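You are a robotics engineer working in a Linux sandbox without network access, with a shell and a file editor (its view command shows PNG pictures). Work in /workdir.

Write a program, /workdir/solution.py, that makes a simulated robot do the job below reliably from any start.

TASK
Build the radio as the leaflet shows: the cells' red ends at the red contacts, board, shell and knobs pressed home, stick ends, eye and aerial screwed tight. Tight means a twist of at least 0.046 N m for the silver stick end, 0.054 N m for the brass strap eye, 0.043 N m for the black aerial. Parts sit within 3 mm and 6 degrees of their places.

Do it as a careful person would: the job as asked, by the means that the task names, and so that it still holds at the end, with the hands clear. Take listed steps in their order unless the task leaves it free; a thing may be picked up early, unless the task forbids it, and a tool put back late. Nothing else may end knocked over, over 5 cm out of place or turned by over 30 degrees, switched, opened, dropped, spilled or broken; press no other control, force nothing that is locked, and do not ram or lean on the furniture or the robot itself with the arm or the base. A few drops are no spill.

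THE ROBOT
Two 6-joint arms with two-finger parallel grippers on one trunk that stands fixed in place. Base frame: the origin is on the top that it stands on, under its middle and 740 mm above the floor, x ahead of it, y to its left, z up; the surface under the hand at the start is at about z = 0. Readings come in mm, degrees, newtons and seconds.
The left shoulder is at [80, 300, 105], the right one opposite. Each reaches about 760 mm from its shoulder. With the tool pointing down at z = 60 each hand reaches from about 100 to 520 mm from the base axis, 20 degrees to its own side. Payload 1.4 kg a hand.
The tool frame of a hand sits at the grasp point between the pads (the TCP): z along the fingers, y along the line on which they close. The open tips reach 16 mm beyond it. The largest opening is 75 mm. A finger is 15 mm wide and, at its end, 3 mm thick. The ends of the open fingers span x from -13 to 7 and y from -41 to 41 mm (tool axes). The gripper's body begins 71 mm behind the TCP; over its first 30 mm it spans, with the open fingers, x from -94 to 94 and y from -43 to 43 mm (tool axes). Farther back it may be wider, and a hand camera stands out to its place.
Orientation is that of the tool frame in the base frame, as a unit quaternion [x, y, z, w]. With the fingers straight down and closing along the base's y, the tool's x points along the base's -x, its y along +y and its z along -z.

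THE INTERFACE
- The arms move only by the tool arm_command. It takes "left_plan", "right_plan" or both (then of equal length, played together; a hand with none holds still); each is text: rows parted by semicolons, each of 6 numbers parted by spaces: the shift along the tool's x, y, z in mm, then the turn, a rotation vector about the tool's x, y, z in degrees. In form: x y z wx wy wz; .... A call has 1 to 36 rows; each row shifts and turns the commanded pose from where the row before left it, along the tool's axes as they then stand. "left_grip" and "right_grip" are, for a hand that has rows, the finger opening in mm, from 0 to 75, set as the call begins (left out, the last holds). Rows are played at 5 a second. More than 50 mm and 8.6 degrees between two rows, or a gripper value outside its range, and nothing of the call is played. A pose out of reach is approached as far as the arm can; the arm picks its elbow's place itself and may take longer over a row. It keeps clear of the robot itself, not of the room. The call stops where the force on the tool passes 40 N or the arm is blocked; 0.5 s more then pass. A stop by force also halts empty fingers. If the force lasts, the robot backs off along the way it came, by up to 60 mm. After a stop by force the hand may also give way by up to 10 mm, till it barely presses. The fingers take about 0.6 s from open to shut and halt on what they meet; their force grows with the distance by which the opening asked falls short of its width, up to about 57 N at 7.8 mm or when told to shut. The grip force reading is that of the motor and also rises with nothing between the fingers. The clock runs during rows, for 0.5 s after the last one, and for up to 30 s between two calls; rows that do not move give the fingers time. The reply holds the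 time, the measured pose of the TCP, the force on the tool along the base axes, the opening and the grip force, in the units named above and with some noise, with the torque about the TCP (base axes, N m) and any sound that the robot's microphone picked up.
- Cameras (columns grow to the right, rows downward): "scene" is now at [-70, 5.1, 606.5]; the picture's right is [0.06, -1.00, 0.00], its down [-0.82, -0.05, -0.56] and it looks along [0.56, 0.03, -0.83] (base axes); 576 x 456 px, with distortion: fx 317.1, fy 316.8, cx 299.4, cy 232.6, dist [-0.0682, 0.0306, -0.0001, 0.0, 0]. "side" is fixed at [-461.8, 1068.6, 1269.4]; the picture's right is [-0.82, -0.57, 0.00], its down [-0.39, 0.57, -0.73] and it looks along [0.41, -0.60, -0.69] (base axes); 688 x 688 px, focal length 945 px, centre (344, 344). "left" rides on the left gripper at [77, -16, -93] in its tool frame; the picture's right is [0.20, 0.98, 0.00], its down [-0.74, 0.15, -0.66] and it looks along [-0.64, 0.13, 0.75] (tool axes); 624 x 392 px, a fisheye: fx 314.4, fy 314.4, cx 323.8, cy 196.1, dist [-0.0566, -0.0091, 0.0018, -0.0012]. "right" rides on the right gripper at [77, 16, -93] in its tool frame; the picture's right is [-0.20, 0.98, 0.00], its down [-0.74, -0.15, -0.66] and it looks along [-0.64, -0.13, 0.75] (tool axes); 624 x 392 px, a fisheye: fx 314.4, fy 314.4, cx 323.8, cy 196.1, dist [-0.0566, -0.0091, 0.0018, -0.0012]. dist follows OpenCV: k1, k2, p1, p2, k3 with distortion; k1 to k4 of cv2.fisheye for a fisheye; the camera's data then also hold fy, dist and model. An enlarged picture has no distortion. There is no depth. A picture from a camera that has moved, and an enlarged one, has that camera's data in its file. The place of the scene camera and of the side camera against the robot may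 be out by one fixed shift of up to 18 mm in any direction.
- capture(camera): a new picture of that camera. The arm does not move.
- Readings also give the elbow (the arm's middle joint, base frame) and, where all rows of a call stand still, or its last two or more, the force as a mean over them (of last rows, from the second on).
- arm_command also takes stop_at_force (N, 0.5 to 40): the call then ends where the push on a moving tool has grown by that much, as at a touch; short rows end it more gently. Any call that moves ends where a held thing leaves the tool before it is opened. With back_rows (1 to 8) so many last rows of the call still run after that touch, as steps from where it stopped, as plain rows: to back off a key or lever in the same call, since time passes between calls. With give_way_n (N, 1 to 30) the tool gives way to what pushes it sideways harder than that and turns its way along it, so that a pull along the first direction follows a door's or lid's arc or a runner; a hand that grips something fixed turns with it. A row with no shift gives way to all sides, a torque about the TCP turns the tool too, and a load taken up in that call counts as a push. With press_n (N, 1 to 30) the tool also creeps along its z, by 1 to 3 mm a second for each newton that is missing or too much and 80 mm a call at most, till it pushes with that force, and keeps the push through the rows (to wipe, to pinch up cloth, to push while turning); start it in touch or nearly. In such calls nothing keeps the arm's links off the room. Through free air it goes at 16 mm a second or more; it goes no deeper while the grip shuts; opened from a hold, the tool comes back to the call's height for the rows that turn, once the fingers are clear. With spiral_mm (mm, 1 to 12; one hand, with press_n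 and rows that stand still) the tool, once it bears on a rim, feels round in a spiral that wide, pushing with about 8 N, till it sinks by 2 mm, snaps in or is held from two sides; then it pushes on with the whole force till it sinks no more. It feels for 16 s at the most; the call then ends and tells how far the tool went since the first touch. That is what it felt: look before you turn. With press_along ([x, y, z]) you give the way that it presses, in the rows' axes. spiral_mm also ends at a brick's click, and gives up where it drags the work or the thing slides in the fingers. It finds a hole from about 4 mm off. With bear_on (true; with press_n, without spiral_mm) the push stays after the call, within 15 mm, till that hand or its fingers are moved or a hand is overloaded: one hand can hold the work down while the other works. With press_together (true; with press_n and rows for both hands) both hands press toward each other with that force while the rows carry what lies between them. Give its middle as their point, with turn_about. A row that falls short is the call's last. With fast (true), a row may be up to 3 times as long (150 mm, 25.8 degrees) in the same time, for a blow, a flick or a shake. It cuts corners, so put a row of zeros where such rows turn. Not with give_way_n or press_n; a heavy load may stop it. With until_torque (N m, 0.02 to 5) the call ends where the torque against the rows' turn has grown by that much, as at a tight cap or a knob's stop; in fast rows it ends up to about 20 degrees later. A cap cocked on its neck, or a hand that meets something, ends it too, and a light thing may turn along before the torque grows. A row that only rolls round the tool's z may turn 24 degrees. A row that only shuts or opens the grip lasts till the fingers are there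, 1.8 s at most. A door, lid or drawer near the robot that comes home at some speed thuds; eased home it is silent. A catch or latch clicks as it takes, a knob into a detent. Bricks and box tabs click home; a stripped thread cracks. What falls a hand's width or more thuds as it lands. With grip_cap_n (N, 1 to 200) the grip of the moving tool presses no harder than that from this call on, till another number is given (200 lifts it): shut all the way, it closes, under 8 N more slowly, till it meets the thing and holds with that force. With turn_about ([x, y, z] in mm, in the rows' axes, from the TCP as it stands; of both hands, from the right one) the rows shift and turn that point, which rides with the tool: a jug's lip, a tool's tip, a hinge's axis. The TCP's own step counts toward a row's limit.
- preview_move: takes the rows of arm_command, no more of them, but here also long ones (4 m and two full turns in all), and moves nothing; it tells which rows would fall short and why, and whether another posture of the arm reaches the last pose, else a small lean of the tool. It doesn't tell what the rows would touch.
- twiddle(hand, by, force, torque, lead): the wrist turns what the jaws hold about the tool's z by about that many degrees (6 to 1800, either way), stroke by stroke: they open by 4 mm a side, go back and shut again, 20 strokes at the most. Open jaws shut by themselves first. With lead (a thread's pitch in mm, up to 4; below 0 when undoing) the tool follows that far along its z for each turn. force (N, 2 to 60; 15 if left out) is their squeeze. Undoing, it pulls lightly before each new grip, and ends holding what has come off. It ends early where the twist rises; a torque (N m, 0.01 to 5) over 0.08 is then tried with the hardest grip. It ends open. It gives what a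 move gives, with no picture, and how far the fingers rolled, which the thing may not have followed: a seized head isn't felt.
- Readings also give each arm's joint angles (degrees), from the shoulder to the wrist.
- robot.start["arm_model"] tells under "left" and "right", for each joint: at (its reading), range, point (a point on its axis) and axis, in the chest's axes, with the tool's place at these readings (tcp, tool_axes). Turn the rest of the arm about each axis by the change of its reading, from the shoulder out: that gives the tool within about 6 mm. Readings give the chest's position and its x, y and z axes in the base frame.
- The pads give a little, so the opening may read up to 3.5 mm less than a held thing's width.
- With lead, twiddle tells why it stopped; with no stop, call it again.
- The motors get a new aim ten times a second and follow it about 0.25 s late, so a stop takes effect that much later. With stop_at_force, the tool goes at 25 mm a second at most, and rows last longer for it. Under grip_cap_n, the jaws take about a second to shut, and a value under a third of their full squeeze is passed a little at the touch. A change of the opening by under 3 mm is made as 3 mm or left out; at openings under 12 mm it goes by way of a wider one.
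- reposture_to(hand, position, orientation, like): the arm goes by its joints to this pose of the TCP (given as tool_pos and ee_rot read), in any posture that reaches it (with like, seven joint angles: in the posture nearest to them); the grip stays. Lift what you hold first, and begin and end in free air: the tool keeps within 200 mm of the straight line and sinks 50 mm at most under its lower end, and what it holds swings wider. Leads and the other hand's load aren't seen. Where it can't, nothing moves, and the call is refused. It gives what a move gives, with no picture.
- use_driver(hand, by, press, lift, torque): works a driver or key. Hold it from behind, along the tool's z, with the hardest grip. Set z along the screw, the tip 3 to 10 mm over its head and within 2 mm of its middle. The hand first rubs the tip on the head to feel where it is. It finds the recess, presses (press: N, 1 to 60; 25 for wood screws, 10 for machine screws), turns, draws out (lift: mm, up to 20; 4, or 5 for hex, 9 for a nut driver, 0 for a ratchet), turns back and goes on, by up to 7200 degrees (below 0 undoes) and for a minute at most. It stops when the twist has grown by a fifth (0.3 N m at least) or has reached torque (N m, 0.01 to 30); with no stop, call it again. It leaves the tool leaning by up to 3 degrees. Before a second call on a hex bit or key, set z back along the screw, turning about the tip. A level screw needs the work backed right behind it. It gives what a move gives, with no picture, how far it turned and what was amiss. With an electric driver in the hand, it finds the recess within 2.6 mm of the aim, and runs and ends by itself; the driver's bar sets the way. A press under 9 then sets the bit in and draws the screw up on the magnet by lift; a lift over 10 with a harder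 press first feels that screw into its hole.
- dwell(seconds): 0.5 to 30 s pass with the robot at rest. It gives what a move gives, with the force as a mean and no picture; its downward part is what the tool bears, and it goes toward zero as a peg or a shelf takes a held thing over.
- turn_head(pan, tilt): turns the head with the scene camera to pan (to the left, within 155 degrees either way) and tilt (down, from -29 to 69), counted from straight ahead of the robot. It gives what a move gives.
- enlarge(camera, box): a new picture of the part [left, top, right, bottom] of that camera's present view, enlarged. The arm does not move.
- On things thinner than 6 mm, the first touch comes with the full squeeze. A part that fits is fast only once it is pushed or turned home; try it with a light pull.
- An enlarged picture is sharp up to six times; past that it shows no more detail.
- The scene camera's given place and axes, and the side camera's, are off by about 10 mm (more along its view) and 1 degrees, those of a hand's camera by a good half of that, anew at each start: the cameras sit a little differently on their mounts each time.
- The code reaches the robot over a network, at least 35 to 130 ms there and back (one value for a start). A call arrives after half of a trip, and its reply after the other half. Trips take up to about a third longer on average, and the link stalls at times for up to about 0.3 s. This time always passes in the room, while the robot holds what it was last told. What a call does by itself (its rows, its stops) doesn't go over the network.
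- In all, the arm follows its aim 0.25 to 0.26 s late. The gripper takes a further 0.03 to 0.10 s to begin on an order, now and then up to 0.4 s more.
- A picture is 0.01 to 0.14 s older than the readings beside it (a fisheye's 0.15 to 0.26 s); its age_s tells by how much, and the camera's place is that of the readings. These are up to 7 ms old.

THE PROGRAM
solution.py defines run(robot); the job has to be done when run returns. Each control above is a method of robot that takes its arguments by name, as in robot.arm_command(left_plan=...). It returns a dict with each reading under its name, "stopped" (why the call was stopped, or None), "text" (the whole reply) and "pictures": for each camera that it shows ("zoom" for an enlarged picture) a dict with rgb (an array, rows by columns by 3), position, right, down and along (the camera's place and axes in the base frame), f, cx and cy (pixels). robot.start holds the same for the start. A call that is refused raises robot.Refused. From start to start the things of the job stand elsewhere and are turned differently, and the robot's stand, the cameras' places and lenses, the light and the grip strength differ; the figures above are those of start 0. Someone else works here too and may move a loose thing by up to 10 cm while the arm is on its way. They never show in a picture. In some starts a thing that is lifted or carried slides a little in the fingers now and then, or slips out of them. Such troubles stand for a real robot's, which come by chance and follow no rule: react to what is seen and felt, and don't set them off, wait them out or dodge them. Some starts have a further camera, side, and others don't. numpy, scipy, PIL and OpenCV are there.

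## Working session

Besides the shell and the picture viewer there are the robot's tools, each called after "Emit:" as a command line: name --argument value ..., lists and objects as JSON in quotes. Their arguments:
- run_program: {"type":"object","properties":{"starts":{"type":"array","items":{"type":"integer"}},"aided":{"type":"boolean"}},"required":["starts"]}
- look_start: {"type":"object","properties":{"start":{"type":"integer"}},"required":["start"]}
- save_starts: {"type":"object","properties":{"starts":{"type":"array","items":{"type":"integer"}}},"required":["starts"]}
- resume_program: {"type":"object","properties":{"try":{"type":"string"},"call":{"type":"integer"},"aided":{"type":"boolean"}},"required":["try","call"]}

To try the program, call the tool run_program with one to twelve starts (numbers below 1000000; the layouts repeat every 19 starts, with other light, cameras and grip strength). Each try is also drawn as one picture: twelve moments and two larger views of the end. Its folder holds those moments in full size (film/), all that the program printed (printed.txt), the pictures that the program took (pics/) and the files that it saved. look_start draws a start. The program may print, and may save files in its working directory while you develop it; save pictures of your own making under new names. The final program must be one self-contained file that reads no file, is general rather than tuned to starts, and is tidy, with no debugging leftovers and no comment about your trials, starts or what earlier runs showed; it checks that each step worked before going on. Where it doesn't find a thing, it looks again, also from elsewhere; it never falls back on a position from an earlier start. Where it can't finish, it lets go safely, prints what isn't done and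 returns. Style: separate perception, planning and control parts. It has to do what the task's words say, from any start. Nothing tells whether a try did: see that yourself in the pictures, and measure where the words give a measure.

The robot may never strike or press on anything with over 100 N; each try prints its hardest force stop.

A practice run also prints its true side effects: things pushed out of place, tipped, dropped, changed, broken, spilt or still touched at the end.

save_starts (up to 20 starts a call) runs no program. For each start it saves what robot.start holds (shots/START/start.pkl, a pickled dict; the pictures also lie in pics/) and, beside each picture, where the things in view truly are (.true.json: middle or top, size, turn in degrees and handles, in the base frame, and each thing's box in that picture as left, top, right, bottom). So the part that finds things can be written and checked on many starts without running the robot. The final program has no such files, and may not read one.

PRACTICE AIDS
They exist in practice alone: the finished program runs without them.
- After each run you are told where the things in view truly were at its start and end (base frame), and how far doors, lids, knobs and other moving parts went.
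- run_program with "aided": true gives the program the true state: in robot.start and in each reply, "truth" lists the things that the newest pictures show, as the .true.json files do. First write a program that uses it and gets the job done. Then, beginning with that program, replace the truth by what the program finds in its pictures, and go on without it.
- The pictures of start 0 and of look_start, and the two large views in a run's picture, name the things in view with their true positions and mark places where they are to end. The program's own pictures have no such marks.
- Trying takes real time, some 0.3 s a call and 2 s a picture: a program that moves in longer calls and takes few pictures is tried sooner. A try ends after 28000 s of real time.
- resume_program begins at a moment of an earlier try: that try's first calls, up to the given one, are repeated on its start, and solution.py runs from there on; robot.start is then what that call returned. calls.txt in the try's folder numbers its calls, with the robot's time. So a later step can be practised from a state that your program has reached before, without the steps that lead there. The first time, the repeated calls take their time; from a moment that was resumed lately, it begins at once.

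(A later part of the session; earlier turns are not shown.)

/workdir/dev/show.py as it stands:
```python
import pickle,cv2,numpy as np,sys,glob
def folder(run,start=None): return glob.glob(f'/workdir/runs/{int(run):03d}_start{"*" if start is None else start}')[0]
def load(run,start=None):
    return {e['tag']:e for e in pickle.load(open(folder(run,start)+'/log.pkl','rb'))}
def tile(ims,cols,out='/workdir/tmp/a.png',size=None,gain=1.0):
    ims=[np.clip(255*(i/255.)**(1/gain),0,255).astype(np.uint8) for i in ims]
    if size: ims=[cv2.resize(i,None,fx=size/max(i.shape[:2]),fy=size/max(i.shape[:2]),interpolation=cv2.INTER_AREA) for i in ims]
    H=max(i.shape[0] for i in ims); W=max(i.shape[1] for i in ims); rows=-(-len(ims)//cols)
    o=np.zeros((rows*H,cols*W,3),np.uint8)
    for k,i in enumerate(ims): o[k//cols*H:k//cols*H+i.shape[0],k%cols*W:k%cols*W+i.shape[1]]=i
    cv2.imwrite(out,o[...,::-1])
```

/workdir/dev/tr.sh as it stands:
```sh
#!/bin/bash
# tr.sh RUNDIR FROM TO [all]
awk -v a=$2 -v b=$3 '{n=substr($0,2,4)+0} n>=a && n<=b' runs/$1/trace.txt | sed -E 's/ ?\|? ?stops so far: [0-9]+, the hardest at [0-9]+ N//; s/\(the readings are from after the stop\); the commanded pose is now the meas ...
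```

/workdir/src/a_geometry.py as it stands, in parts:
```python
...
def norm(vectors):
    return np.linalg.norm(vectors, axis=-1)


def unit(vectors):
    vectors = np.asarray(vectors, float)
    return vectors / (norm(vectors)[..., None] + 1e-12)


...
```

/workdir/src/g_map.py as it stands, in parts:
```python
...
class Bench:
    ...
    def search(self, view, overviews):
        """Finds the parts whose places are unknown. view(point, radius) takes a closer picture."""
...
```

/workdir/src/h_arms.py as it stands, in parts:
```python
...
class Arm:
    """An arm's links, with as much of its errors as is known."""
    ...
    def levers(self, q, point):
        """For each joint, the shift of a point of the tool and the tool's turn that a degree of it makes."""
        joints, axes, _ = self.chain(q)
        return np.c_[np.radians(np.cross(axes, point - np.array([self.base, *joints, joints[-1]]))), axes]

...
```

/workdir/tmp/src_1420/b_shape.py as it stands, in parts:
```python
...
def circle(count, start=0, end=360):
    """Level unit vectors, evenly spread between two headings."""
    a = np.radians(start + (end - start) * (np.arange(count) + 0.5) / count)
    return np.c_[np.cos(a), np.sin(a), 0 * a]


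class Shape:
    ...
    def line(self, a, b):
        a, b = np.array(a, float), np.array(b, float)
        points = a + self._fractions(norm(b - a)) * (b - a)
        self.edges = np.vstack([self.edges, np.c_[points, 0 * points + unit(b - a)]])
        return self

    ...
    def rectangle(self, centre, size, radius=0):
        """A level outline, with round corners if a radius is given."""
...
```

```bash
cd /workdir; cat src/h_arms.py src/i_calibration.py; cat dev/lib.py | head -60
```

```text
# ======================================================================
# Arms: kinematics
#
# Joint angles q are turn, shoulder, elbow, wrist pitch, wrist yaw and
# roll. All functions here take whole arrays of postures or poses.
# ======================================================================

JOINT_RANGE = np.array([[-148, -88, 2, -88, 2, -118], [173, 118, 175, 88, 178, 118]], float)


def turns_about(axis, angles):
    """Rotation matrices about axis 0, 1 or 2."""
    a, b = (axis + 1) % 3, (axis + 2) % 3
    R = np.zeros(np.shape(angles) + (3, 3))
    R[..., axis, axis] = 1
    R[..., a, a] = R[..., b, b] = np.cos(np.radians(angles))
    R[..., b, a] = np.sin(np.radians(angles))
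    R[..., a, b] = -R[..., b, a]
    return R


def poses(positions, R):
    T = np.zeros(positions.shape[:-1] + (4, 4))
    T[..., :3, :3], T[..., :3, 3], T[..., 3, 3] = R, positions, 1
    return T


def joint_margin(q):
    """Degrees left to the nearest end of a joint's range; far below zero if out of reach."""
    return np.nan_to_num(np.minimum(q - JOINT_RANGE[0], JOINT_RANGE[1] - q).min(axis=-1), nan=-99)


class Arm:
    """An arm's links, with as much of its errors as is known."""

    SHOULDER, TCP = np.array([20.0, 0, 105]), np.array([-44.0, 0, -166.3])
    UPPER, FOREARM, BEND, WRIST = 264.0, 252.24, 13.76, 74.0
    MASSES = (1.3, 1.0, 0.5, 0.4, 0.7)  # kg, of the links after the shoulder

    def __init__(self, side, errors=np.zeros((4, 6))):
        self.side = side
        self.sign = 1 if side == 'right' else -1
        self.set_errors(errors)

    def set_errors(self, errors):
        """Rows: the joints' offsets, their sag per N m, the step of the camera's mount and that of the base."""
        self.offsets, self.softness, self.mount_step, base_step = errors
        self.base, self.base_axes = np.array([60, -300 * self.sign, 0]) + base_step[:3], turn(base_step[3:])

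    def chain(self, q):
        """The places of shoulder, elbow and the two wrist joints, the axes of all joints, and the tool's pose."""
        q = np.moveaxis(q + self.offsets, -1, 0)
        turned = self.base_axes @ turns_about(2, self.sign * q[0])
        shoulder = self.base + turned @ self.SHOULDER
        elbow = shoulder + self.UPPER * (turned @ turns_about(1, q[1]))[..., 2]
        wrist = elbow + self.FOREARM * (turned @ turns_about(1, q[1] + q[2] - self.BEND))[..., 2]
        pitched = turned @ turns_about(1, q[1] + q[2] + q[3] - 180)
        palm = wrist - self.WRIST * pitched[..., 2]
        yawed = pitched @ turns_about(0, self.sign * (90 - q[4]))
        rolled = yawed @ turns_about(2, -self.sign * q[5])
        axes = [self.sign * turned[..., 2]] + 3 * [turned[..., 1]] + [-self.sign * pitched[..., 0], -self.sign * yawed[..., 2]]
        return [shoulder, elbow, wrist, palm], axes, poses(palm + rolled @ self.TCP, rolled @ DOWN)

    def forward(self, q):
        return self.chain(q)[2]

    def levers(self, q, point):
        """For each joint, the shift of a point of the tool and the tool's turn that a degree of it makes."""
        joints, axes, _ = self.chain(q)
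        return np.c_[np.radians(np.cross(axes, point - np.array([self.base, *joints, joints[-1]]))), axes]

    def shape(self, q):
        """A rough hull of the arm in this posture."""
        joints, _, T = self.chain(q)
        ball = np.array(list(itertools.product((-1, 0, 1), repeat=3)), float)
        ends = [joint + 48 * unit(ball) for joint in joints]
        ends.append(apply(T, ball * (110, 50, 65) + (0, 0, -45)))
        hull = Shape()
        for link in itertools.pairwise(ends):
            hull.solid(np.vstack(link))
        return hull

    def backward(self, T):
        """The joint angles, elbow up, for these poses of the tool; NaN where the arm is too short."""
        R = self.base_axes.T @ T[..., :3, :3] @ DOWN
        palm = (T[..., :3, 3] - self.base) @ self.base_axes - R @ self.TCP
        swing = np.degrees(np.arctan2(palm[..., 1], palm[..., 0]))
        M = turns_about(2, -swing) @ R
        pitch = np.arctan2(M[..., 0, 2], M[..., 2, 2])
        out = np.hypot(palm[..., 0], palm[..., 1]) + self.WRIST * np.sin(pitch) - self.SHOULDER[0]
        up = palm[..., 2] + self.WRIST * np.cos(pitch) - self.SHOULDER[2]
        cosine = (out ** 2 + up ** 2 - self.UPPER ** 2 - self.FOREARM ** 2) / (2 * self.UPPER * self.FOREARM)
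        bend = np.arccos(np.where(np.abs(cosine) <= 1, cosine, np.nan))
        lift = np.arctan2(out, up) - np.arctan2(self.FOREARM * np.sin(bend), self.UPPER + self.FOREARM * np.cos(bend))
        lift, bend = np.degrees(lift), np.degrees(bend) + self.BEND
        yaw = 90 + self.sign * np.degrees(np.arcsin(np.clip(M[..., 1, 2], -1, 1)))
        roll = -self.sign * np.degrees(np.arctan2(M[..., 1, 0], M[..., 1, 1]))
        pitch = np.degrees(pitch) + 180 - lift - bend
        return np.stack([self.sign * swing, lift, bend, pitch, yaw, roll], axis=-1) - self.offsets

    def sag(self, q):
        """How far each joint gives under the arm's own weight."""
        (shoulder, elbow, wrist, palm), axes, T = self.chain(q)
        centres = [(shoulder + elbow) / 2, (elbow + wrist) / 2, wrist, palm, (T @ [-40, 0, -100, 1])[..., :3]]
        torques = [0 * palm[..., 0]]
        for k, joint in enumerate([shoulder, elbow, wrist, palm, palm]):
            lever = sum(mass * (centre - joint) for mass, centre in zip(self.MASSES[k:], centres[k:]))
            torques.append((axes[k + 1] * np.cross(lever, -9.81e-3 * Z)).sum(axis=-1))
        return self.softness * np.stack(torques, axis=-1)


# ======================================================================
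# Arms: correcting the readings by sight
# ======================================================================

def carried(T):
    """The matrix that turns a small step of a frame into the step of pose T, which rides on that frame."""
    back = T[:3, :3].T
    return np.block([[back, np.radians(back @ np.cross(np.eye(3), T[:3, 3]).T)], [np.zeros((3, 3)), back]])


class Calibration:
    """The errors of both arms and the place of the radio, estimated together from the hands' cameras."""

    USUAL_ERRORS = [(0, 0.2, 0, 0, 0, 0), (0, 0.04, 0.06, 0.34, 1.05, 0.2), (0, 0, 0, 0, 0, 0), (0, 0, -0.8, 0, -0.8, 0)]
    ERROR_SPREADS = [(0.7, 0.5, 0.7, 1.6, 1.8, 1.8), (0.01, 0.03, 0.06, 0.1, 0.25, 0.3), (6, 6, 6, 0.7, 0.7, 0.7),
                     (6, 4, 1.2, 0.3, 0.35, 0.01)]
    USUAL = np.r_[np.ravel(2 * USUAL_ERRORS), 0, 0, 0]
    SPREADS = np.r_[np.ravel(2 * ERROR_SPREADS), 25, 25, 2]
    UNEXPLAINED = np.diag(np.repeat((0.3, 0.07), 3) ** 2)

    def __init__(self, stated_mounts):
        """stated_mounts gives for each arm the pose of its camera in the tool's frame, as the robot tells it."""
        self.stated_mounts, self.arms = stated_mounts, list(stated_mounts)
        self.rough_radio = np.eye(4)
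        self.covariance = np.diag(self.SPREADS ** 2)
        self.views = []
        self._adopt(self.USUAL)

    def _places(self, arm):
        return 24 * self.arms.index(arm) + np.arange(24).reshape(4, 6)

    def _adopt(self, values):
        self.values = values
        for arm in self.arms:
            arm.set_errors(values[self._places(arm)])

    def mount(self, arm):
        return stepped(self.stated_mounts[arm], arm.mount_step)

    @property
    def radio(self):
        x, y, yaw = self.values[-3:]
        return self.rough_radio @ pose((x, y, 0), rot_z(yaw))

    def _expected(self, arm, read):
        """The camera's pose against the radio at these joint readings, or against the tool if there are none."""
        if read is None:
            return self.mount(arm)
        return inverse(self.radio) @ arm.forward(read + arm.sag(read)) @ self.mount(arm)

    def slopes(self, arm, read):
        """How the expected pose of the camera steps with each of the estimated values."""
        values, centre = self.values, self._expected(arm, read)
        slopes = np.zeros(centre.shape[:-2] + (6, len(values)))
        for k in [*self._places(arm).ravel(), -3, -2, -1]:
            self._adopt(values + 0.01 * np.eye(len(values))[k])
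            D = np.linalg.solve(centre, self._expected(arm, read))
            slopes[..., k] = np.concatenate([D[..., :3, 3], np.degrees(D[..., [2, 0, 1], [1, 2, 0]])], axis=-1) / 0.01
        self._adopt(values)
        return slopes

    def add_view(self, arm, read, camera, fit):
        """Takes in a fit of the radio, or of the fingers if read is None, made with the camera at this pose."""
        seen = inverse(fit.T) @ camera
        covariance = np.linalg.inv(fit.information + 1e-3 * np.eye(6))
        if read is None:
            covariance += np.diag([0.6, 0.2, 0.8, 0.2, 0.2, 0.3]) ** 2
        covariance = carried(seen) @ covariance @ carried(seen).T + self.UNEXPLAINED * (read is not None)
        self.views.append((arm, read, seen, np.linalg.inv(covariance)))
        slopes = [self.slopes(*view[:2]) for view in self.views]
        for _ in range(3):
            information, gradient = np.diag(self.SPREADS ** -2), (self.USUAL - self.values) / self.SPREADS ** 2
            for (arm, read, seen, weight), slope in zip(self.views, slopes):
                miss = step_between(self._expected(arm, read), seen)
                weight = weight / max(1, miss @ weight @ miss / 30) ** 0.5
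                information += slope.T @ weight @ slope
                gradient += slope.T @ weight @ miss
            self.covariance = np.linalg.inv(information)
            self._adopt(self.values + self.covariance @ gradient)

    def doubt(self, slopes):
        """How much a view with these slopes would tell."""
        spread = slopes @ self.covariance @ slopes.swapaxes(-1, -2) + self.UNEXPLAINED
        return np.linalg.slogdet(spread)[1] - np.linalg.slogdet(self.UNEXPLAINED)[1]
import glob,sys,os
sys.path.insert(0,'/workdir/dev')
for _f in sorted(glob.glob('/workdir/src/*.py')): exec(compile(open(_f).read(),_f,'exec'))
from show import load,tile
np.set_printoptions(precision=2,suppress=True,linewidth=170)
def overlay(pic,items,gain=1.4,up=1,hiders=()):
    im=np.clip(255*(pic.rgb/255.)**(1/gain),0,255).astype(np.uint8)
    if up!=1: im=cv2.resize(im,None,fx=up,fy=up,interpolation=cv2.INTER_CUBIC)
    for k,(sh,T) in enumerate(items):
        o=Outline(pic,sh,T,hiders,limit=9000)
        for p in o.pixels: cv2.circle(im,tuple(np.round(((p+.5)*up-.5)*16).astype(int)),10,[(255,0,255),(0,255,255),(255,255,0),(255,0,0)][k%4],-1,cv2.LINE_AA,4)
    return im
def rectify(pic,T,z,half=(100,90),res=8,centre=(0,0)):
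    u=np.arange(-half[0]*res,half[0]*res)/res+centre[0]; v=-np.arange(-half[1]*res,half[1]*res)/res+centre[1]
    U,V=np.meshgrid(u,v); px=pic.project(apply(T,np.stack([U,V,U*0+z],-1)))
    return pic.sample(pic.rgb,px)
def grid(im,half,res,centre=(0,0),step=10,gain=1.5):
    im=np.clip(255*(im/255.)**(1/gain),0,255).astype(np.uint8); o=im.copy()
    for a in range(-200,201,step):
        x=int((a-centre[0]+half[0])*res); y=int((half[1]-a+centre[1])*res)
        cv2.line(o,(x,0),(x,9999),(255,255,0),1); cv2.line(o,(0,y),(9999,y),(255,255,0),1)
    o=cv2.addWeighted(im,.75,o,.25,0)
    for a in range(-200,201,step):
        x=int((a-centre[0]+half[0])*res); y=int((half[1]-a+centre[1])*res)
        cv2.putText(o,str(a),(x+1,12),0,.4,(255,255,255)); cv2.putText(o,str(a),(1,y-2),0,.4,(255,255,255))
    return o
def bundle(pics,poses,model,p,free,hiders=None,group=None,reaches=(2,1.5,1,.7,.5),sig=1.0,prior=None,verbose=True,args=None,priors=None,exp=None):
    """joint fit of shape parameters and one pose per picture"""
    p=dict(p); p0=dict(p); poses=list(poses); n=len(free); exp=exp or list(poses); args=args or [()]*len(pics); group=group or list(range(len(pics)))
    for reach in reaches:
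        M={a:(model(p,*a),[model({**p,k:p[k]+1e-3},*a) for k in free]) for a in set(args)}
        outs=[]; S=[]
        for i,pic in enumerate(pics):
            sh,pert=M[args[i]]; T=poses[group[i]]; o=Outline(pic,sh,T,hiders[i] if hiders else (),limit=3000).search(reach); eye=apply(inverse(T),pic.eye); outs.append(o)
            base=sh.edges_from(eye)[0]; D=[]
            for q in pert:
                e=q.edges_from(eye)[0]; D.append((e-base)[o.chosen]/1e-3 if e.shape==base.shape else 0*o.points)
            S.append(np.array(D))
        dp=np.zeros(n); P0=[o.points.copy() for o in outs]
        for spread in reach*np.array([.5,.35,.25,.2,.15,.15]):
            N=n+6*len(poses); H=np.zeros((N,N)); g=np.zeros(N)
            H[:n,:n]=np.eye(n)/sig**2; g[:n]=-(np.array([p[k]-p0[k] for k in free])+dp)/sig**2
            for i,o in enumerate(outs):
                Si=S[i]; o.points=P0[i]+np.tensordot(dp,Si,1); i=group[i]; m,J=o.misses(poses[i]); v=o.votes(m,spread); v/=v.sum(1,keepdims=True)+.25; v*=(o.spacing/5/o.blur(max(spread/2,.12))**2)[:,None]
                JJ=np.c_[np.einsum('knj,nj->nk',Si,J[:,:3]),J]; ix=np.r_[np.arange(n),n+6*i+np.arange(6)]
                H[np.ix_(ix,ix)]+=(JJ.T*v.sum(1))@JJ; g[ix]+=JJ.T@(v*m).sum(1)
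                Pr=(priors[i] if priors else belief(exp[i],*(prior or (8,4))))/group.count(i); H[np.ix_(ix[n:],ix[n:])]+=Pr; g[ix[n:]]-=Pr@step_between(exp[i],poses[i])
            d=np.linalg.solve(H,g); dp+=d[:n]; poses=[stepped(T,d[n+6*i:n+6*i+6]) for i,T in enumerate(poses)]
        for k,v in zip(free,dp): p[k]+=v
    sd=np.sqrt(np.diag(np.linalg.inv(H)))[:n]
    if verbose:
        print('  '.join(f'{k}={p[k]:.2f}({s:.2f})' for k,s in zip(free,sd)))
        print('support',np.array([o.votes(o.misses(T)[0],.25).max(1).mean() for o,T in zip(outs,[poses[g] for g in group])]))
    return p,poses
def kind_named(name): return [k for k in LEAFLET_ORDER if k.name in name][0]
def crop(pic,items,size=300,gain=1.4,pad=.58,centre=None,r=None,hiders=()):
    if centre is None:
        px=pic.project(apply(items[0][1],items[0][0].corners())); c=(px.min(0)+px.max(0))/2; r=np.ptp(px,axis=0).max()*pad
    else: c=pic.project(centre); r=r*pic.scale(centre)
    k=size/2/r; im=np.clip(255*(pic.rgb/255.)**(1/gain),0,255).astype(np.uint8)
```

```bash
cd /workdir; head -30 runs/023_start77/calls.txt | cut -c1-250; ls runs/023_start77 runs/023_start77/keep | head -30; ls runs/023_start77/pics | head; du -sh runs; df -h /workdir | tail -1
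```

```text
1 5.7 s arm_command
2 10.9 s arm_command
3 11.0 s enlarge
4 13.2 s enlarge
5 14.0 s enlarge
6 14.2 s enlarge
7 14.3 s enlarge
8 14.5 s enlarge
9 14.6 s enlarge
10 14.8 s enlarge
11 15.0 s enlarge
12 15.1 s enlarge
13 15.3 s enlarge
14 15.5 s enlarge
15 15.7 s enlarge
16 15.8 s enlarge
17 16.0 s enlarge
18 16.3 s enlarge
19 16.4 s enlarge
20 17.3 s enlarge
21 22.6 s arm_command
22 23.8 s arm_command
23 24.7 s arm_command
24 24.9 s enlarge
25 26.1 s arm_command
26 27.0 s arm_command
27 27.1 s enlarge
28 30.0 s arm_command
29 30.1 s enlarge
30 38.0 s arm_command
runs/023_start77:
cal.pkl
calls.txt
film
film.png
keep
look
pics
printed.txt
solution.py
start.pkl
state
trace.txt

runs/023_start77/keep:
0003_radio.pkl
0004_radio.pkl
0027_fingers24.pkl
0027_fingers74.pkl
0029_radio.pkl
0031_radio.pkl
0033_radio.pkl
0035_radio.pkl
0037_radio.pkl
0039_radio.pkl
0041_radio.pkl
0050_fingers24.pkl
0050_fingers75.pkl
0052_radio.pkl
0054_radio.pkl
000_left.json
000_left.png
000_right.json
000_right.png
000_scene.json
000_scene.png
000_side.json
000_side.png
005_zoom.json
005_zoom.png
4.4G	runs
/dev/vda        252G  6.0G   76G   8% /
```

```bash
cd /workdir; export PYTHONPATH=$PYTHONPATH:/workdir/dev OMP_NUM_THREADS=1 OPENBLAS_NUM_THREADS=1; cat > tmp/w2.py <<'EOF'
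exec(open('/workdir/dev/lib.py').read())
import re,pickle
def vec(s): return np.array([float(x) for x in s.split()])
seqs=[]
for run in sorted(glob.glob('runs/023_*')):
    L=open(run+'/trace.txt').read().split('\n'); cur=[]; side=None; path=[]; touched=False
    for i,l in enumerate(L):
        m=re.search(r" \. ([lr]) arm_com (\d+) (\{.*?\})? ?\[(.*?)\] F \[(.*?)\]",l)
        if m: side=m[1]; path.append((vec(m[4]),eval('['+m[5]+']'),int(m[2]),m[3] or ''))
        if re.search(r'\] *insert',l):
            if cur: seqs.append(cur)
            cur=[]
        m=re.search(r'radio seen off by \[(.*?)\] \[(.*?)\] *$',l)
        if m and 'MISS' in L[i+1]:
            n=int(l[1:5]); d=pickle.load(open(f'{run}/keep/{n:04d}_held.pkl','rb'))
            cur.append(dict(run=run[-2:],n=n,side=side,read=d['read'],tool=d['tool'],off=vec(m[1]),rot=vec(m[2]),path=path,kind=d['kind'])); path=[]
    seqs.append(cur)
pickle.dump(seqs,open('tmp/seqs.pkl','wb'))
im=np.full((900,1350,3),255,np.uint8)
def dot(k,x,y,c,sx=30,sy=60): cv2.circle(im,(int(225+450*(k%3)+x*sx),int(225+450*(k//3)-y*sy)),2,c,-1)
for k in range(6):
    cx,cy=225+450*(k%3),225+450*(k//3); cv2.line(im,(cx-220,cy),(cx+220,cy),(0,0,0)); cv2.line(im,(cx,cy-220),(cx,cy+220),(0,0,0))
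    for t in range(-7,8): dot(k,t,0,(0,0,0)); 
    for t in range(-3,4): dot(k,0,t,(0,0,0))
for s in seqs:
    for a,b in zip(s,s[1:]):
        if any('stop_at' in p[3] for p in b['path']) or any(p[2]>2 for p in b['path']): continue
        arm=Arm('left' if b['side']=='l' else 'right'); p=b['tool'][:3,3]; r=unit((p-arm.base)*(1,1,0)); t=np.cross(Z,r)
        lev=arm.levers(b['read'],p)[:,:3]; dq=b['read']-a['read']; do=b['off']-a['off']; c=(255,0,0) if b['side']=='l' else (0,0,255)
        dot(0,dq[0]*lev[0]@t,do@t,c); dot(1,dq[3]*lev[3]@r,do@r,c); dot(2,dq[1]*lev[1]@Z,do@Z,c)
        dot(3,dq[1]*lev[1]@Z,do@r,c); dot(4,dq[3]*lev[3]@r,do@Z,c); dot(5,dq[5],(b['rot']-a['rot'])[2]*3,c)
cv2.imwrite('tmp/a.png',im)
EOF
python tmp/w2.py
```

```text
(no output)
```

View /workdir/tmp/a.png

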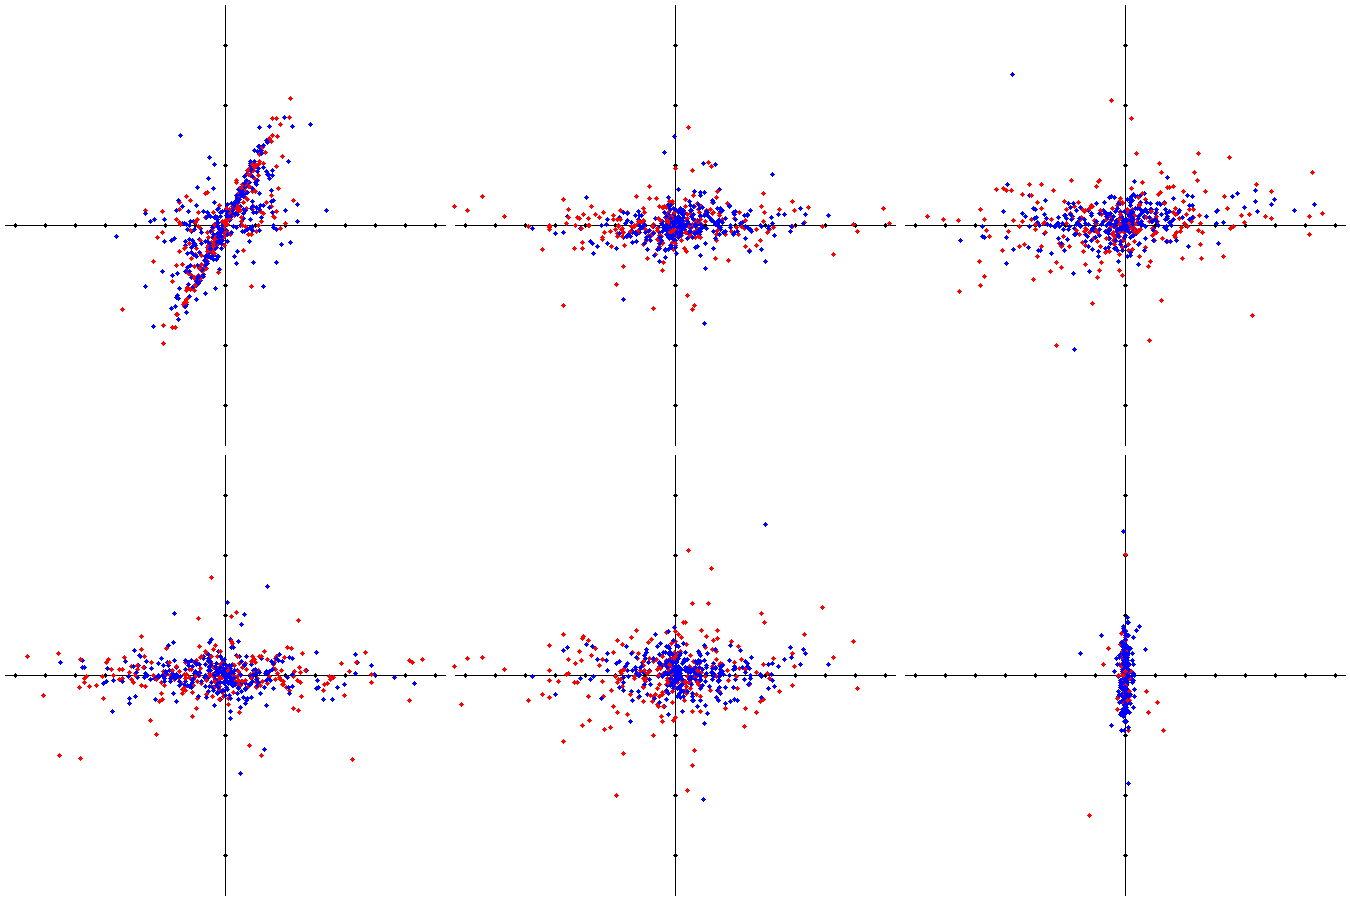

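```bash
cd /workdir; export PYTHONPATH=$PYTHONPATH:/workdir/dev OMP_NUM_THREADS=1 OPENBLAS_NUM_THREADS=1; cat > tmp/w3.py <<'EOF'
exec(open('/workdir/dev/lib.py').read())
import pickle
seqs=pickle.load(open('tmp/seqs.pkl','rb'))
long=[s for s in seqs if len(s)>12]
ims=[]
for s in long[:20]:
    im=np.full((330,330,3),255,np.uint8); arm=Arm('left' if s[0]['side']=='l' else 'right'); p=s[-1]['tool'][:3,3]; r=unit((p-arm.base)*(1,1,0)); t=np.cross(Z,r); R=norm((p-arm.base)[:2])
    x=np.array([arm.sign*a['read'][0] for a in s]); x-=np.median(x); y=np.degrees(np.array([a['off']@t for a in s])/R)
    P=np.c_[165+x*300,165-y*500].astype(int)
    cv2.line(im,(0,165),(330,165),(200,200,200)); 
    for k in (-.2,-.1,.1,.2): cv2.line(im,(0,int(165-k*500)),(330,int(165-k*500)),(230,230,230))
    for k in range(1,len(s)):
        c=(0,0,255) if any('stop_at' in p[3] for p in s[k]['path']) else (0,160,0) if any(p[2]>2 for p in s[k]['path']) else (255,0,0)
        cv2.arrowedLine(im,tuple(P[k-1].tolist()),tuple(P[k].tolist()),c,1,cv2.LINE_AA,0,6/max(norm((P[k]-P[k-1]).astype(float)),6))
    cv2.circle(im,tuple(P[0].tolist()),4,(0,0,0),-1); cv2.putText(im,f"{s[0]['run']} {s[0]['n']} {s[0]['side']} R{R:.0f}",(3,15),0,.5,(0,0,0)); cv2.rectangle(im,(0,0),(329,329),(0,0,0)); ims.append(im)
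while len(ims)%5: ims.append(ims[0]*0)
cv2.imwrite('tmp/a.png',np.vstack([np.hstack(ims[k:k+5]) for k in range(0,len(ims),5)]))
EOF
python tmp/w3.py
```

```text
(no output)
```

View /workdir/tmp/a.png

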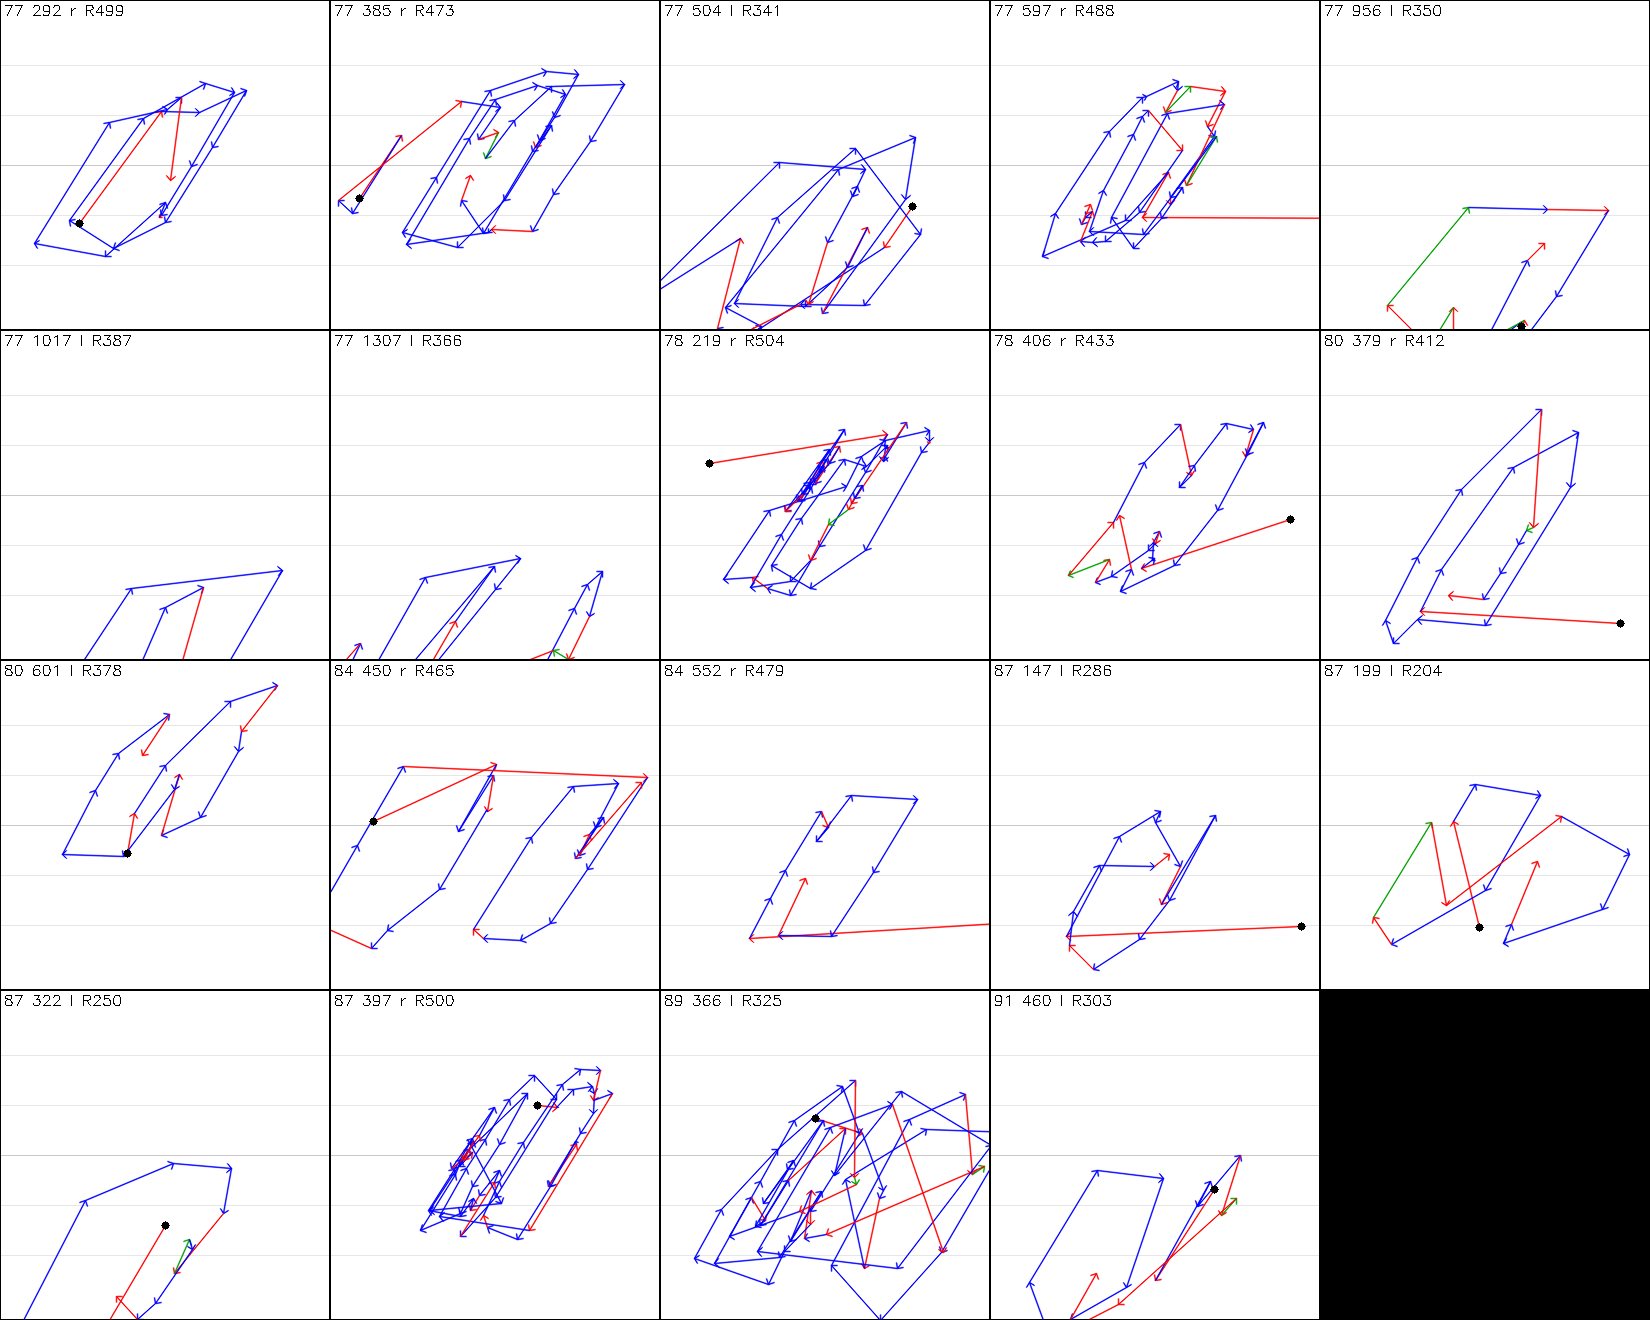

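```bash
cd /workdir; W=260 dev/tr.sh 023_start84 592 647 | grep -v "radio seen"; echo; W=260 dev/tr.sh 023_start77 811 832 | grep -v "radio seen"
```

```text
[ 592 845.9] seated switch [-0.13 0.08 0.83 1.21] 0.83 seat vs truth [ 0. -0. 0.1]
[ 592 845.9] STEP front shell 0
[ 592 845.9] check cell
[ 594 853.0] seated cell [ 0.02 -0.01 -0.89 0.81] 0.83 seat vs truth [-1. -0.2 0.5]
[ 594 853.0] check cell
[ 595 853.0] seated cell [-0.14 -0.04 -1.05 0.33] 0.89 seat vs truth [ 0. -0.2 0.5]
[ 595 853.0] check radio module
[ 596 853.0] seated radio module [0.05 0.46 0.16 0.41] 0.83 seat vs truth [-1. 0. -0.4]
[ 596 853.0] check display
[ 597 853.0] seated display [ 0.05 -0.4 0.75 0.38] 0.87 seat vs truth [-1. -0. -0.1]
[ 597 853.0] check red gimbal
[ 598 853.0] seated red gimbal [ 0.03 0.2 -0.55 0.95] 0.82 seat vs truth [-1. 0. -0.4]
[ 598 853.0] check blue gimbal
[ 599 853.0] seated blue gimbal [ 0.11 -0.08 0.14 1.29] 0.85 seat vs truth [-1. -0. -0.4]
[ 599 853.0] check switch
[ 600 853.0] seated switch [ 0.07 -0.13 -0.04 0.78] 0.84 seat vs truth [-1. 1. 0.1]
[ 600 853.0] check switch
[ 601 853.0] seated switch [-0.05 -0.02 0.75 1.49] 0.84 seat vs truth [ 0. -0. 0.1]
[ 601 853.0] line_up front shell 0
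[ 601 853.0] leg left slant 0 last True cost 2.6 take [270. 492. 42.] put [258. 142. 54.] q [ -33. 4. 120. 59. 88. -111.]
[ 603 863.1] saw front shell 0.64 [327.1 505.3 21.4] up [-0.01 -0. 1. ] vs truth [-0.2 -0.1 0.4]
[ 603 863.1] leg left slant 0 last True cost -0.5 take [270. 491. 43.] put [258. 142. 54.] q [ -33. 4. 120. 59. 89. -110.]
[ 603 863.1] take front shell
[ 605 867.5] . l arm_com 9 {'stop_at_force': 15} [269.71 490.82 45.8 ] F [0.1, 0.0, 1.2] w 47.3 0.1 
[ 607 869.8] . l arm_com 1 {'grip_cap_n': 45.0, 'left_grip': 0.0} [269.06 491.74 42.32] F [-0.9, -1.0, 0.6] w 36.5 41.7 
[ 608 869.8] held front shell 0.73 moved [-0.04 0.06 -0.49] [ 0.47 -0.31 0.13] vs truth [-1.1 0.2 0.4]
[ 609 871.6] insert 0
[ 609 871.6] carry_over 0
[ 610 875.7] aim 0
[ 611 875.7] held front shell 0.64 moved [ 0.02 -0.11 0.18] [0.03 0.04 0.02] vs truth [-0.9 -0.3 0.8]
[ 611 875.7] MISS front shell [ 0.92 -1.2 42.26] [-0.03 -0.58 0.02]
[ 612 878.4] . l arm_com 7 {'stop_at_force': 15} [258.7 143.03 75.53] F [-1.6, -0.1, -0.9] w 36.5 41.7 
[ 613 878.4] held front shell 0.69 moved [-0.02 0.03 -0.05] [ 0.07 -0.03 -0.01] vs truth [0. 0.2 0.8]
[ 613 878.4] MISS front shell [ 0.78 1.13 22.31] [ 0.43 -0.18 0.24]
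[ 615 880.0] held front shell 0.69 moved [-0.01 0.04 -0.01] [-0.05 -0.04 -0.01] vs truth [-1.2 -0.6 1.4]
[ 615 880.0] MISS front shell [ 0.41 -0.52 19.71] [ 0.38 -0.13 0.07]
[ 615 880.0] enter
[ 616 883.9] . l arm_com 14 {'stop_at_force': 6.0} [259.65 142.94 57.79] F [0.5, -2.0, 2.6] w 36.5 41.1 
[ 617 883.9] held front shell 0.68 moved [-0.15 0. -0.5 ] [ 0.63 -0.33 -0.1 ] vs truth [-0.8 -0.3 0.5]
[ 617 883.9] MISS front shell [0.87 1.01 5.33] [-0.02 -0.91 0.37]
[ 617 883.9] fasten 0
[ 619 887.4] STEP front shell 0
[ 619 887.4] finish front shell
[ 619 887.4] push_down front shell
[ 621 890.8] . l arm_com 6 {'stop_at_force': 15} [332. 142.32 72.61] F [0.9, -1.7, 1.7] w 0.0 1.1 
[ 622 892.7] . l arm_com 8 {'stop_at_force': 6} [331.74 142.42 65.46] F [-1.3, 1.0, -1.7] w 0.0 0.4 stopped in row 7 (left hand): the force on the tool changed by as much as was asked; the commanded pose now lies on the row's line, as far along as the tool got
[ 622 892.7] press_home
[ 623 894.5] . l arm_com 6 {'press_n': 10} [331.74 142.71 64.41] F [0.2, -2.2, 10.6] w 0.0 1.2 
[ 624 896.3] . l arm_com 6 {'press_n': 16} [331.42 142.98 64. ] F [0.5, -2.4, 16.5] w 0.0 1.0 
[ 625 898.1] . l arm_com 6 {'press_n': 23} [331.3 142.86 63.25] F [-2.4, -3.0, 21.7] w 0.0 1.2 
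[ 626 900.0] . l arm_com 6 {'press_n': 30} [329.13 144. 58.3 ] F [-0.7, -4.9, 28.4] w 0.0 0.7 
[ 627 901.8] . l arm_com 6 {'press_n': 30} [329.23 144.2 58.14] F [-3.1, -4.9, 29.6] w 0.0 1.2 
[ 628 903.6] . l arm_com 6 {'press_n': 1.5} [331.79 142.65 64.71] F [-2.6, 1.6, 2.6] w 0.0 0.7 
[ 629 905.4] check front shell
[ 630 905.4] seated front shell [0.31 1.28 3.79 1.82] 0.82 seat vs truth [-1. -1. -3.5]
[ 633 914.7] seated front shell [-0.41 0.47 4.05 1.8 ] 0.8 seat vs truth [-1. -1. -3.5]
[ 635 918.5] seated front shell [-0.61 0.82 5.09 2.15] 0.86 seat vs truth [-1. -1. -3.5]
[ 635 918.5] SETBACK check the front shell is not on its seat
[ 635 918.5] SETBACK push_down the front shell is not on its seat
[ 635 918.5] SETBACK finish the front shell is not on its seat
[ 635 918.5] FAILED front shell the front shell is not on its seat
[ 635 918.5] recover 0
[ 635 918.5] survey
[ 643 925.6] STEP front shell 0
[ 643 925.6] check cell
[ 644 925.6] seated cell [0. 0. 0. 0.] 0.0 seat vs truth [-1. -1.2 0.5]
[ 646 935.9] seated cell [0. 0. 0. 0.] 0.0 seat vs truth [-1. -1.2 0.5]
[ 646 935.9] SETBACK check the cell is not on its seat
[ 646 935.9] FAILED front shell the cell is not on its seat
[ 646 935.9] recover 0
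[ 646 935.9] survey

[ 811 1080.0] insert 0
[ 811 1080.0] carry_over 0
[ 812 1086.8] aim 0
[ 813 1086.8] held front shell 0.61 moved [0.1 0.25 0.08] [ 0.09 -0. 0.04] vs truth [-0.6 -1.4 0.6]
[ 813 1086.8] MISS front shell [-4.02 -5.28 43.17] [-0.43 0.67 0.2 ]
[ 814 1089.6] . l arm_com 7 {'stop_at_force': 15} [273.78 141.66 74.22] F [0.8, -0.8, -0.4] w 36.4 41.3 
[ 815 1089.6] held front shell 0.67 moved [-0.04 -0.05 -0.16] [-0.02 -0.08 -0.01] vs truth [ 0.5 -0.1 0.7]
[ 815 1089.6] MISS front shell [-0.98 1.8 20.61] [-0.43 0.45 0.12]
[ 817 1091.2] held front shell 0.68 moved [-0.01 0.01 0.07] [ 0.02 -0.03 -0.02] vs truth [-0.2 -1.3 0.8]
[ 817 1091.2] MISS front shell [ 0.19 -0.4 19.39] [-0.57 0.04 -0.21]
[ 820 1094.0] held front shell 0.68 moved [0.01 0.16 0.15] [ 0.11 -0.06 -0.03] vs truth [-0.8 -1.1 0.8]
[ 820 1094.0] MISS front shell [ 0.36 -0.89 20.58] [-0.72 -0.32 -0.22]
[ 820 1094.0] enter
[ 821 1098.3] . l arm_com 14 {'stop_at_force': 6.0} [275.16 140.08 60.16] F [-0.3, 0.2, -0.1] w 36.4 41.0 
[ 822 1098.3] held front shell 0.66 moved [-0.07 -0.09 0.06] [ 0.1 -0.01 -0.05] vs truth [-0.5 -1.3 -0. ]
[ 822 1098.3] MISS front shell [-1.11 0.68 6.85] [-0.26 -0.4 -1.08]
[ 822 1098.3] fasten 0
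[ 824 1101.9] STEP front shell 0
[ 824 1101.9] finish front shell
[ 824 1101.9] push_down front shell
[ 826 1105.7] . l arm_com 7 {'stop_at_force': 15} [348.39 137.88 73.84] F [0.9, 0.8, 0.0] w 0.0 26.9 
[ 827 1108.0] . l arm_com 9 {'stop_at_force': 6} [349.16 138.37 63.29] F [-2.9, 1.0, -0.4] w 0.0 26.7 stopped in row 8 (left hand): the force on the tool changed by as much as was asked; the commanded pose now lies on the row's line, as far along as the tool g
[ 827 1108.0] press_home
[ 828 1109.8] . l arm_com 6 {'press_n': 10} [348.95 138.95 61.79] F [-1.9, -1.1, 10.1] w 0.0 26.6 
[ 829 1111.6] . l arm_com 6 {'press_n': 16} [348.91 139.39 61.27] F [-0.2, -1.6, 16.3] w 0.0 27.1 
[ 830 1113.5] . l arm_com 6 {'press_n': 23} [347.84 140.11 58.94] F [0.0, -4.3, 21.7] w 0.0 26.1 heard: snap
[ 831 1115.3] . l arm_com 6 {'press_n': 1.5} [349.35 138.75 61.14] F [0.1, -0.5, 5.2] w 0.0 27.1 
[ 832 1117.2] STEP strap eye 0
[ 832 1117.2] line_up strap eye 0
[ 832 1117.2] leg left slant 45 last False cost 31.8 take [398. 263. 27.] put [328. 369. 27.] q [ -9. 25. 104. 67. 45. -106.]
```

```bash
cd /workdir; W=260 dev/tr.sh 023_start89 513 640 | grep -v "radio seen" | cut -c1-330 | head -90
```

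```text
[ 513 721.0] SETBACK insert the switch does not go into its guides
[ 513 721.0] FAILED switch the switch does not go into its guides
[ 513 721.0] recover 0
[ 514 721.8] . l arm_com 1 {'grip_cap_n': 45.0, 'left_grip': 0.0} [373.02 211.62 52.57] F [1.8, -0.1, -0.2] w 19.0 40.9 
[ 516 723.4] held switch 0.81 moved [ 0.04 0.01 -0.06] [-0.04 0.29 0.04] vs truth [-0.2 -0.8 0.2]
[ 516 723.4] set_down 0
[ 518 733.0] held switch 0.8 moved [ 0.02 0.01 -0.07] [-0.03 0.15 0.12] vs truth [-0.2 -0.5 -0.2]
[ 520 736.5] . l arm_com 5 {'stop_at_force': 15} [138.39 -69.65 28.18] F [0.3, 1.7, 1.3] w 19.0 41.0 
[ 524 742.1] survey
[ 552 750.0] found [('switch', [420.0, -329.0, 8.0]), ('front shell', [315.0, 471.0, 21.0]), ('strap eye', [362.0, 318.0, 16.0]), ('knob', [305.0, 273.0, 16.0]), ('knob', [244.0, 330.0, 16.0]), ('stick end', [351.0, -171.0, 15.0]), ('stick end', [347.0, -256.0
[ 552 750.0] STEP switch 0
[ 552 750.0] line_up switch 0
[ 552 750.0] leg right slant 90 last False cost 48.0 take [ 422. -322. 19.] put [139. -77. 19.] q [ -9. 23. 102. 55. 92. 96.]
[ 554 774.7] saw switch 0.59 [ 420.7 -331.8 8. ] up [ 1. -0. -0.] vs truth [-0.4 -2.3 0. ]
[ 554 774.7] leg right slant 90 last False cost 38.9 take [ 422. -325. 19.] put [139. -77. 19.] q [-10. 24. 102. 56. 91. 95.]
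[ 554 774.7] take switch
[ 556 784.8] . r arm_com 9 {'stop_at_force': 15} [ 422.67 -324.74 19.03] F [0.0, 0.4, 1.1] w 29.7 0.1 
[ 557 785.8] . r arm_com 1 {'grip_cap_n': 45.0, 'right_grip': 0.0} [ 422.67 -323.95 18.73] F [3.2, -2.0, 3.7] w 19.0 41.5 
[ 558 785.8] held switch 0.59 moved [ 3.65 -0.16 0.04] [ 0.15 -0.27 0.05] vs truth [-0.2 -1. 0. ]
[ 564 792.4] . r arm_com 1 {'grip_cap_n': 45.0, 'right_grip': 0.0} [ 423.65 -320.06 20.43] F [-1.9, 0.5, -0.3] w 19.0 42.0 
[ 565 792.4] held switch 0.58 moved [-0.94 -0.27 -0.03] [ 0.01 0.16 -0.2 ] vs truth [-0.3 -1.5 0.1]
[ 569 797.0] . r arm_com 1 {'grip_cap_n': 45.0, 'right_grip': 0.0} [ 422.56 -322.15 19.24] F [0.1, -0.8, 0.2] w 19.0 41.5 
[ 570 797.0] held switch 0.59 moved [-0.65 -0.25 -0.01] [-0.05 0.05 -0.11] vs truth [ 0.1 -2.1 -0.8]
[ 571 798.8] set_down 0
[ 572 805.4] . r arm_com 29 [139.87 -83.68 63.17] F [-0.9, -1.1, 4.1] w 19.3 44.0 stopped in row 28 (right hand): the force on the tool passed its limit at 45 N 
[ 572 805.4] SETBACK set_down the right arm stopped short: stopped in row 28 (right hand): the force on the tool passed its limit at 45 N 
[ 572 805.4] FAILED switch the right arm stopped short: stopped in row 28 (right hand): the force on the tool passed its limit at 45 N 
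[ 572 805.4] recover 0
[ 573 806.2] . r arm_com 1 {'grip_cap_n': 45.0, 'right_grip': 0.0} [140.36 -82.97 63.87] F [-1.2, -2.5, 0.3] w 19.3 44.1 
[ 575 807.9] held switch 0.61 moved [ 0.33 0.05 -3.66] [-0.48 14.24 -0.5 ] vs truth [-0.3 -0.1 0.3]
[ 575 807.9] set_down 0
[ 577 814.7] held switch 0.58 moved [-0.04 0.06 0.08] [ 0.02 -0.4 -0.68] vs truth [-0.7 -0.8 0.2]
[ 579 817.9] . r arm_com 4 {'stop_at_force': 15} [128.2 52.38 21.64] F [1.2, 3.6, 8.3] w 19.3 43.5 
[ 583 824.3] survey
[ 610 831.5] found [('front shell', [315.0, 471.0, 21.0]), ('strap eye', [362.0, 318.0, 16.0]), ('knob', [305.0, 273.0, 16.0]), ('knob', [244.0, 330.0, 16.0]), ('stick end', [351.0, -171.0, 15.0]), ('stick end', [347.0, -256.0, 14.0]), ('aerial', [455.0, -13.0
[ 610 831.5] STEP switch 0
[ 610 831.5] survey
[ 634 831.5] found [('front shell', [315.0, 471.0, 21.0]), ('strap eye', [362.0, 318.0, 16.0]), ('knob', [305.0, 273.0, 16.0]), ('knob', [244.0, 330.0, 16.0]), ('stick end', [351.0, -171.0, 15.0]), ('stick end', [347.0, -256.0, 14.0]), ('aerial', [455.0, -13.0
[ 634 831.5] hunt switch
[ 637 869.7] Traceback (most recent call last):
```

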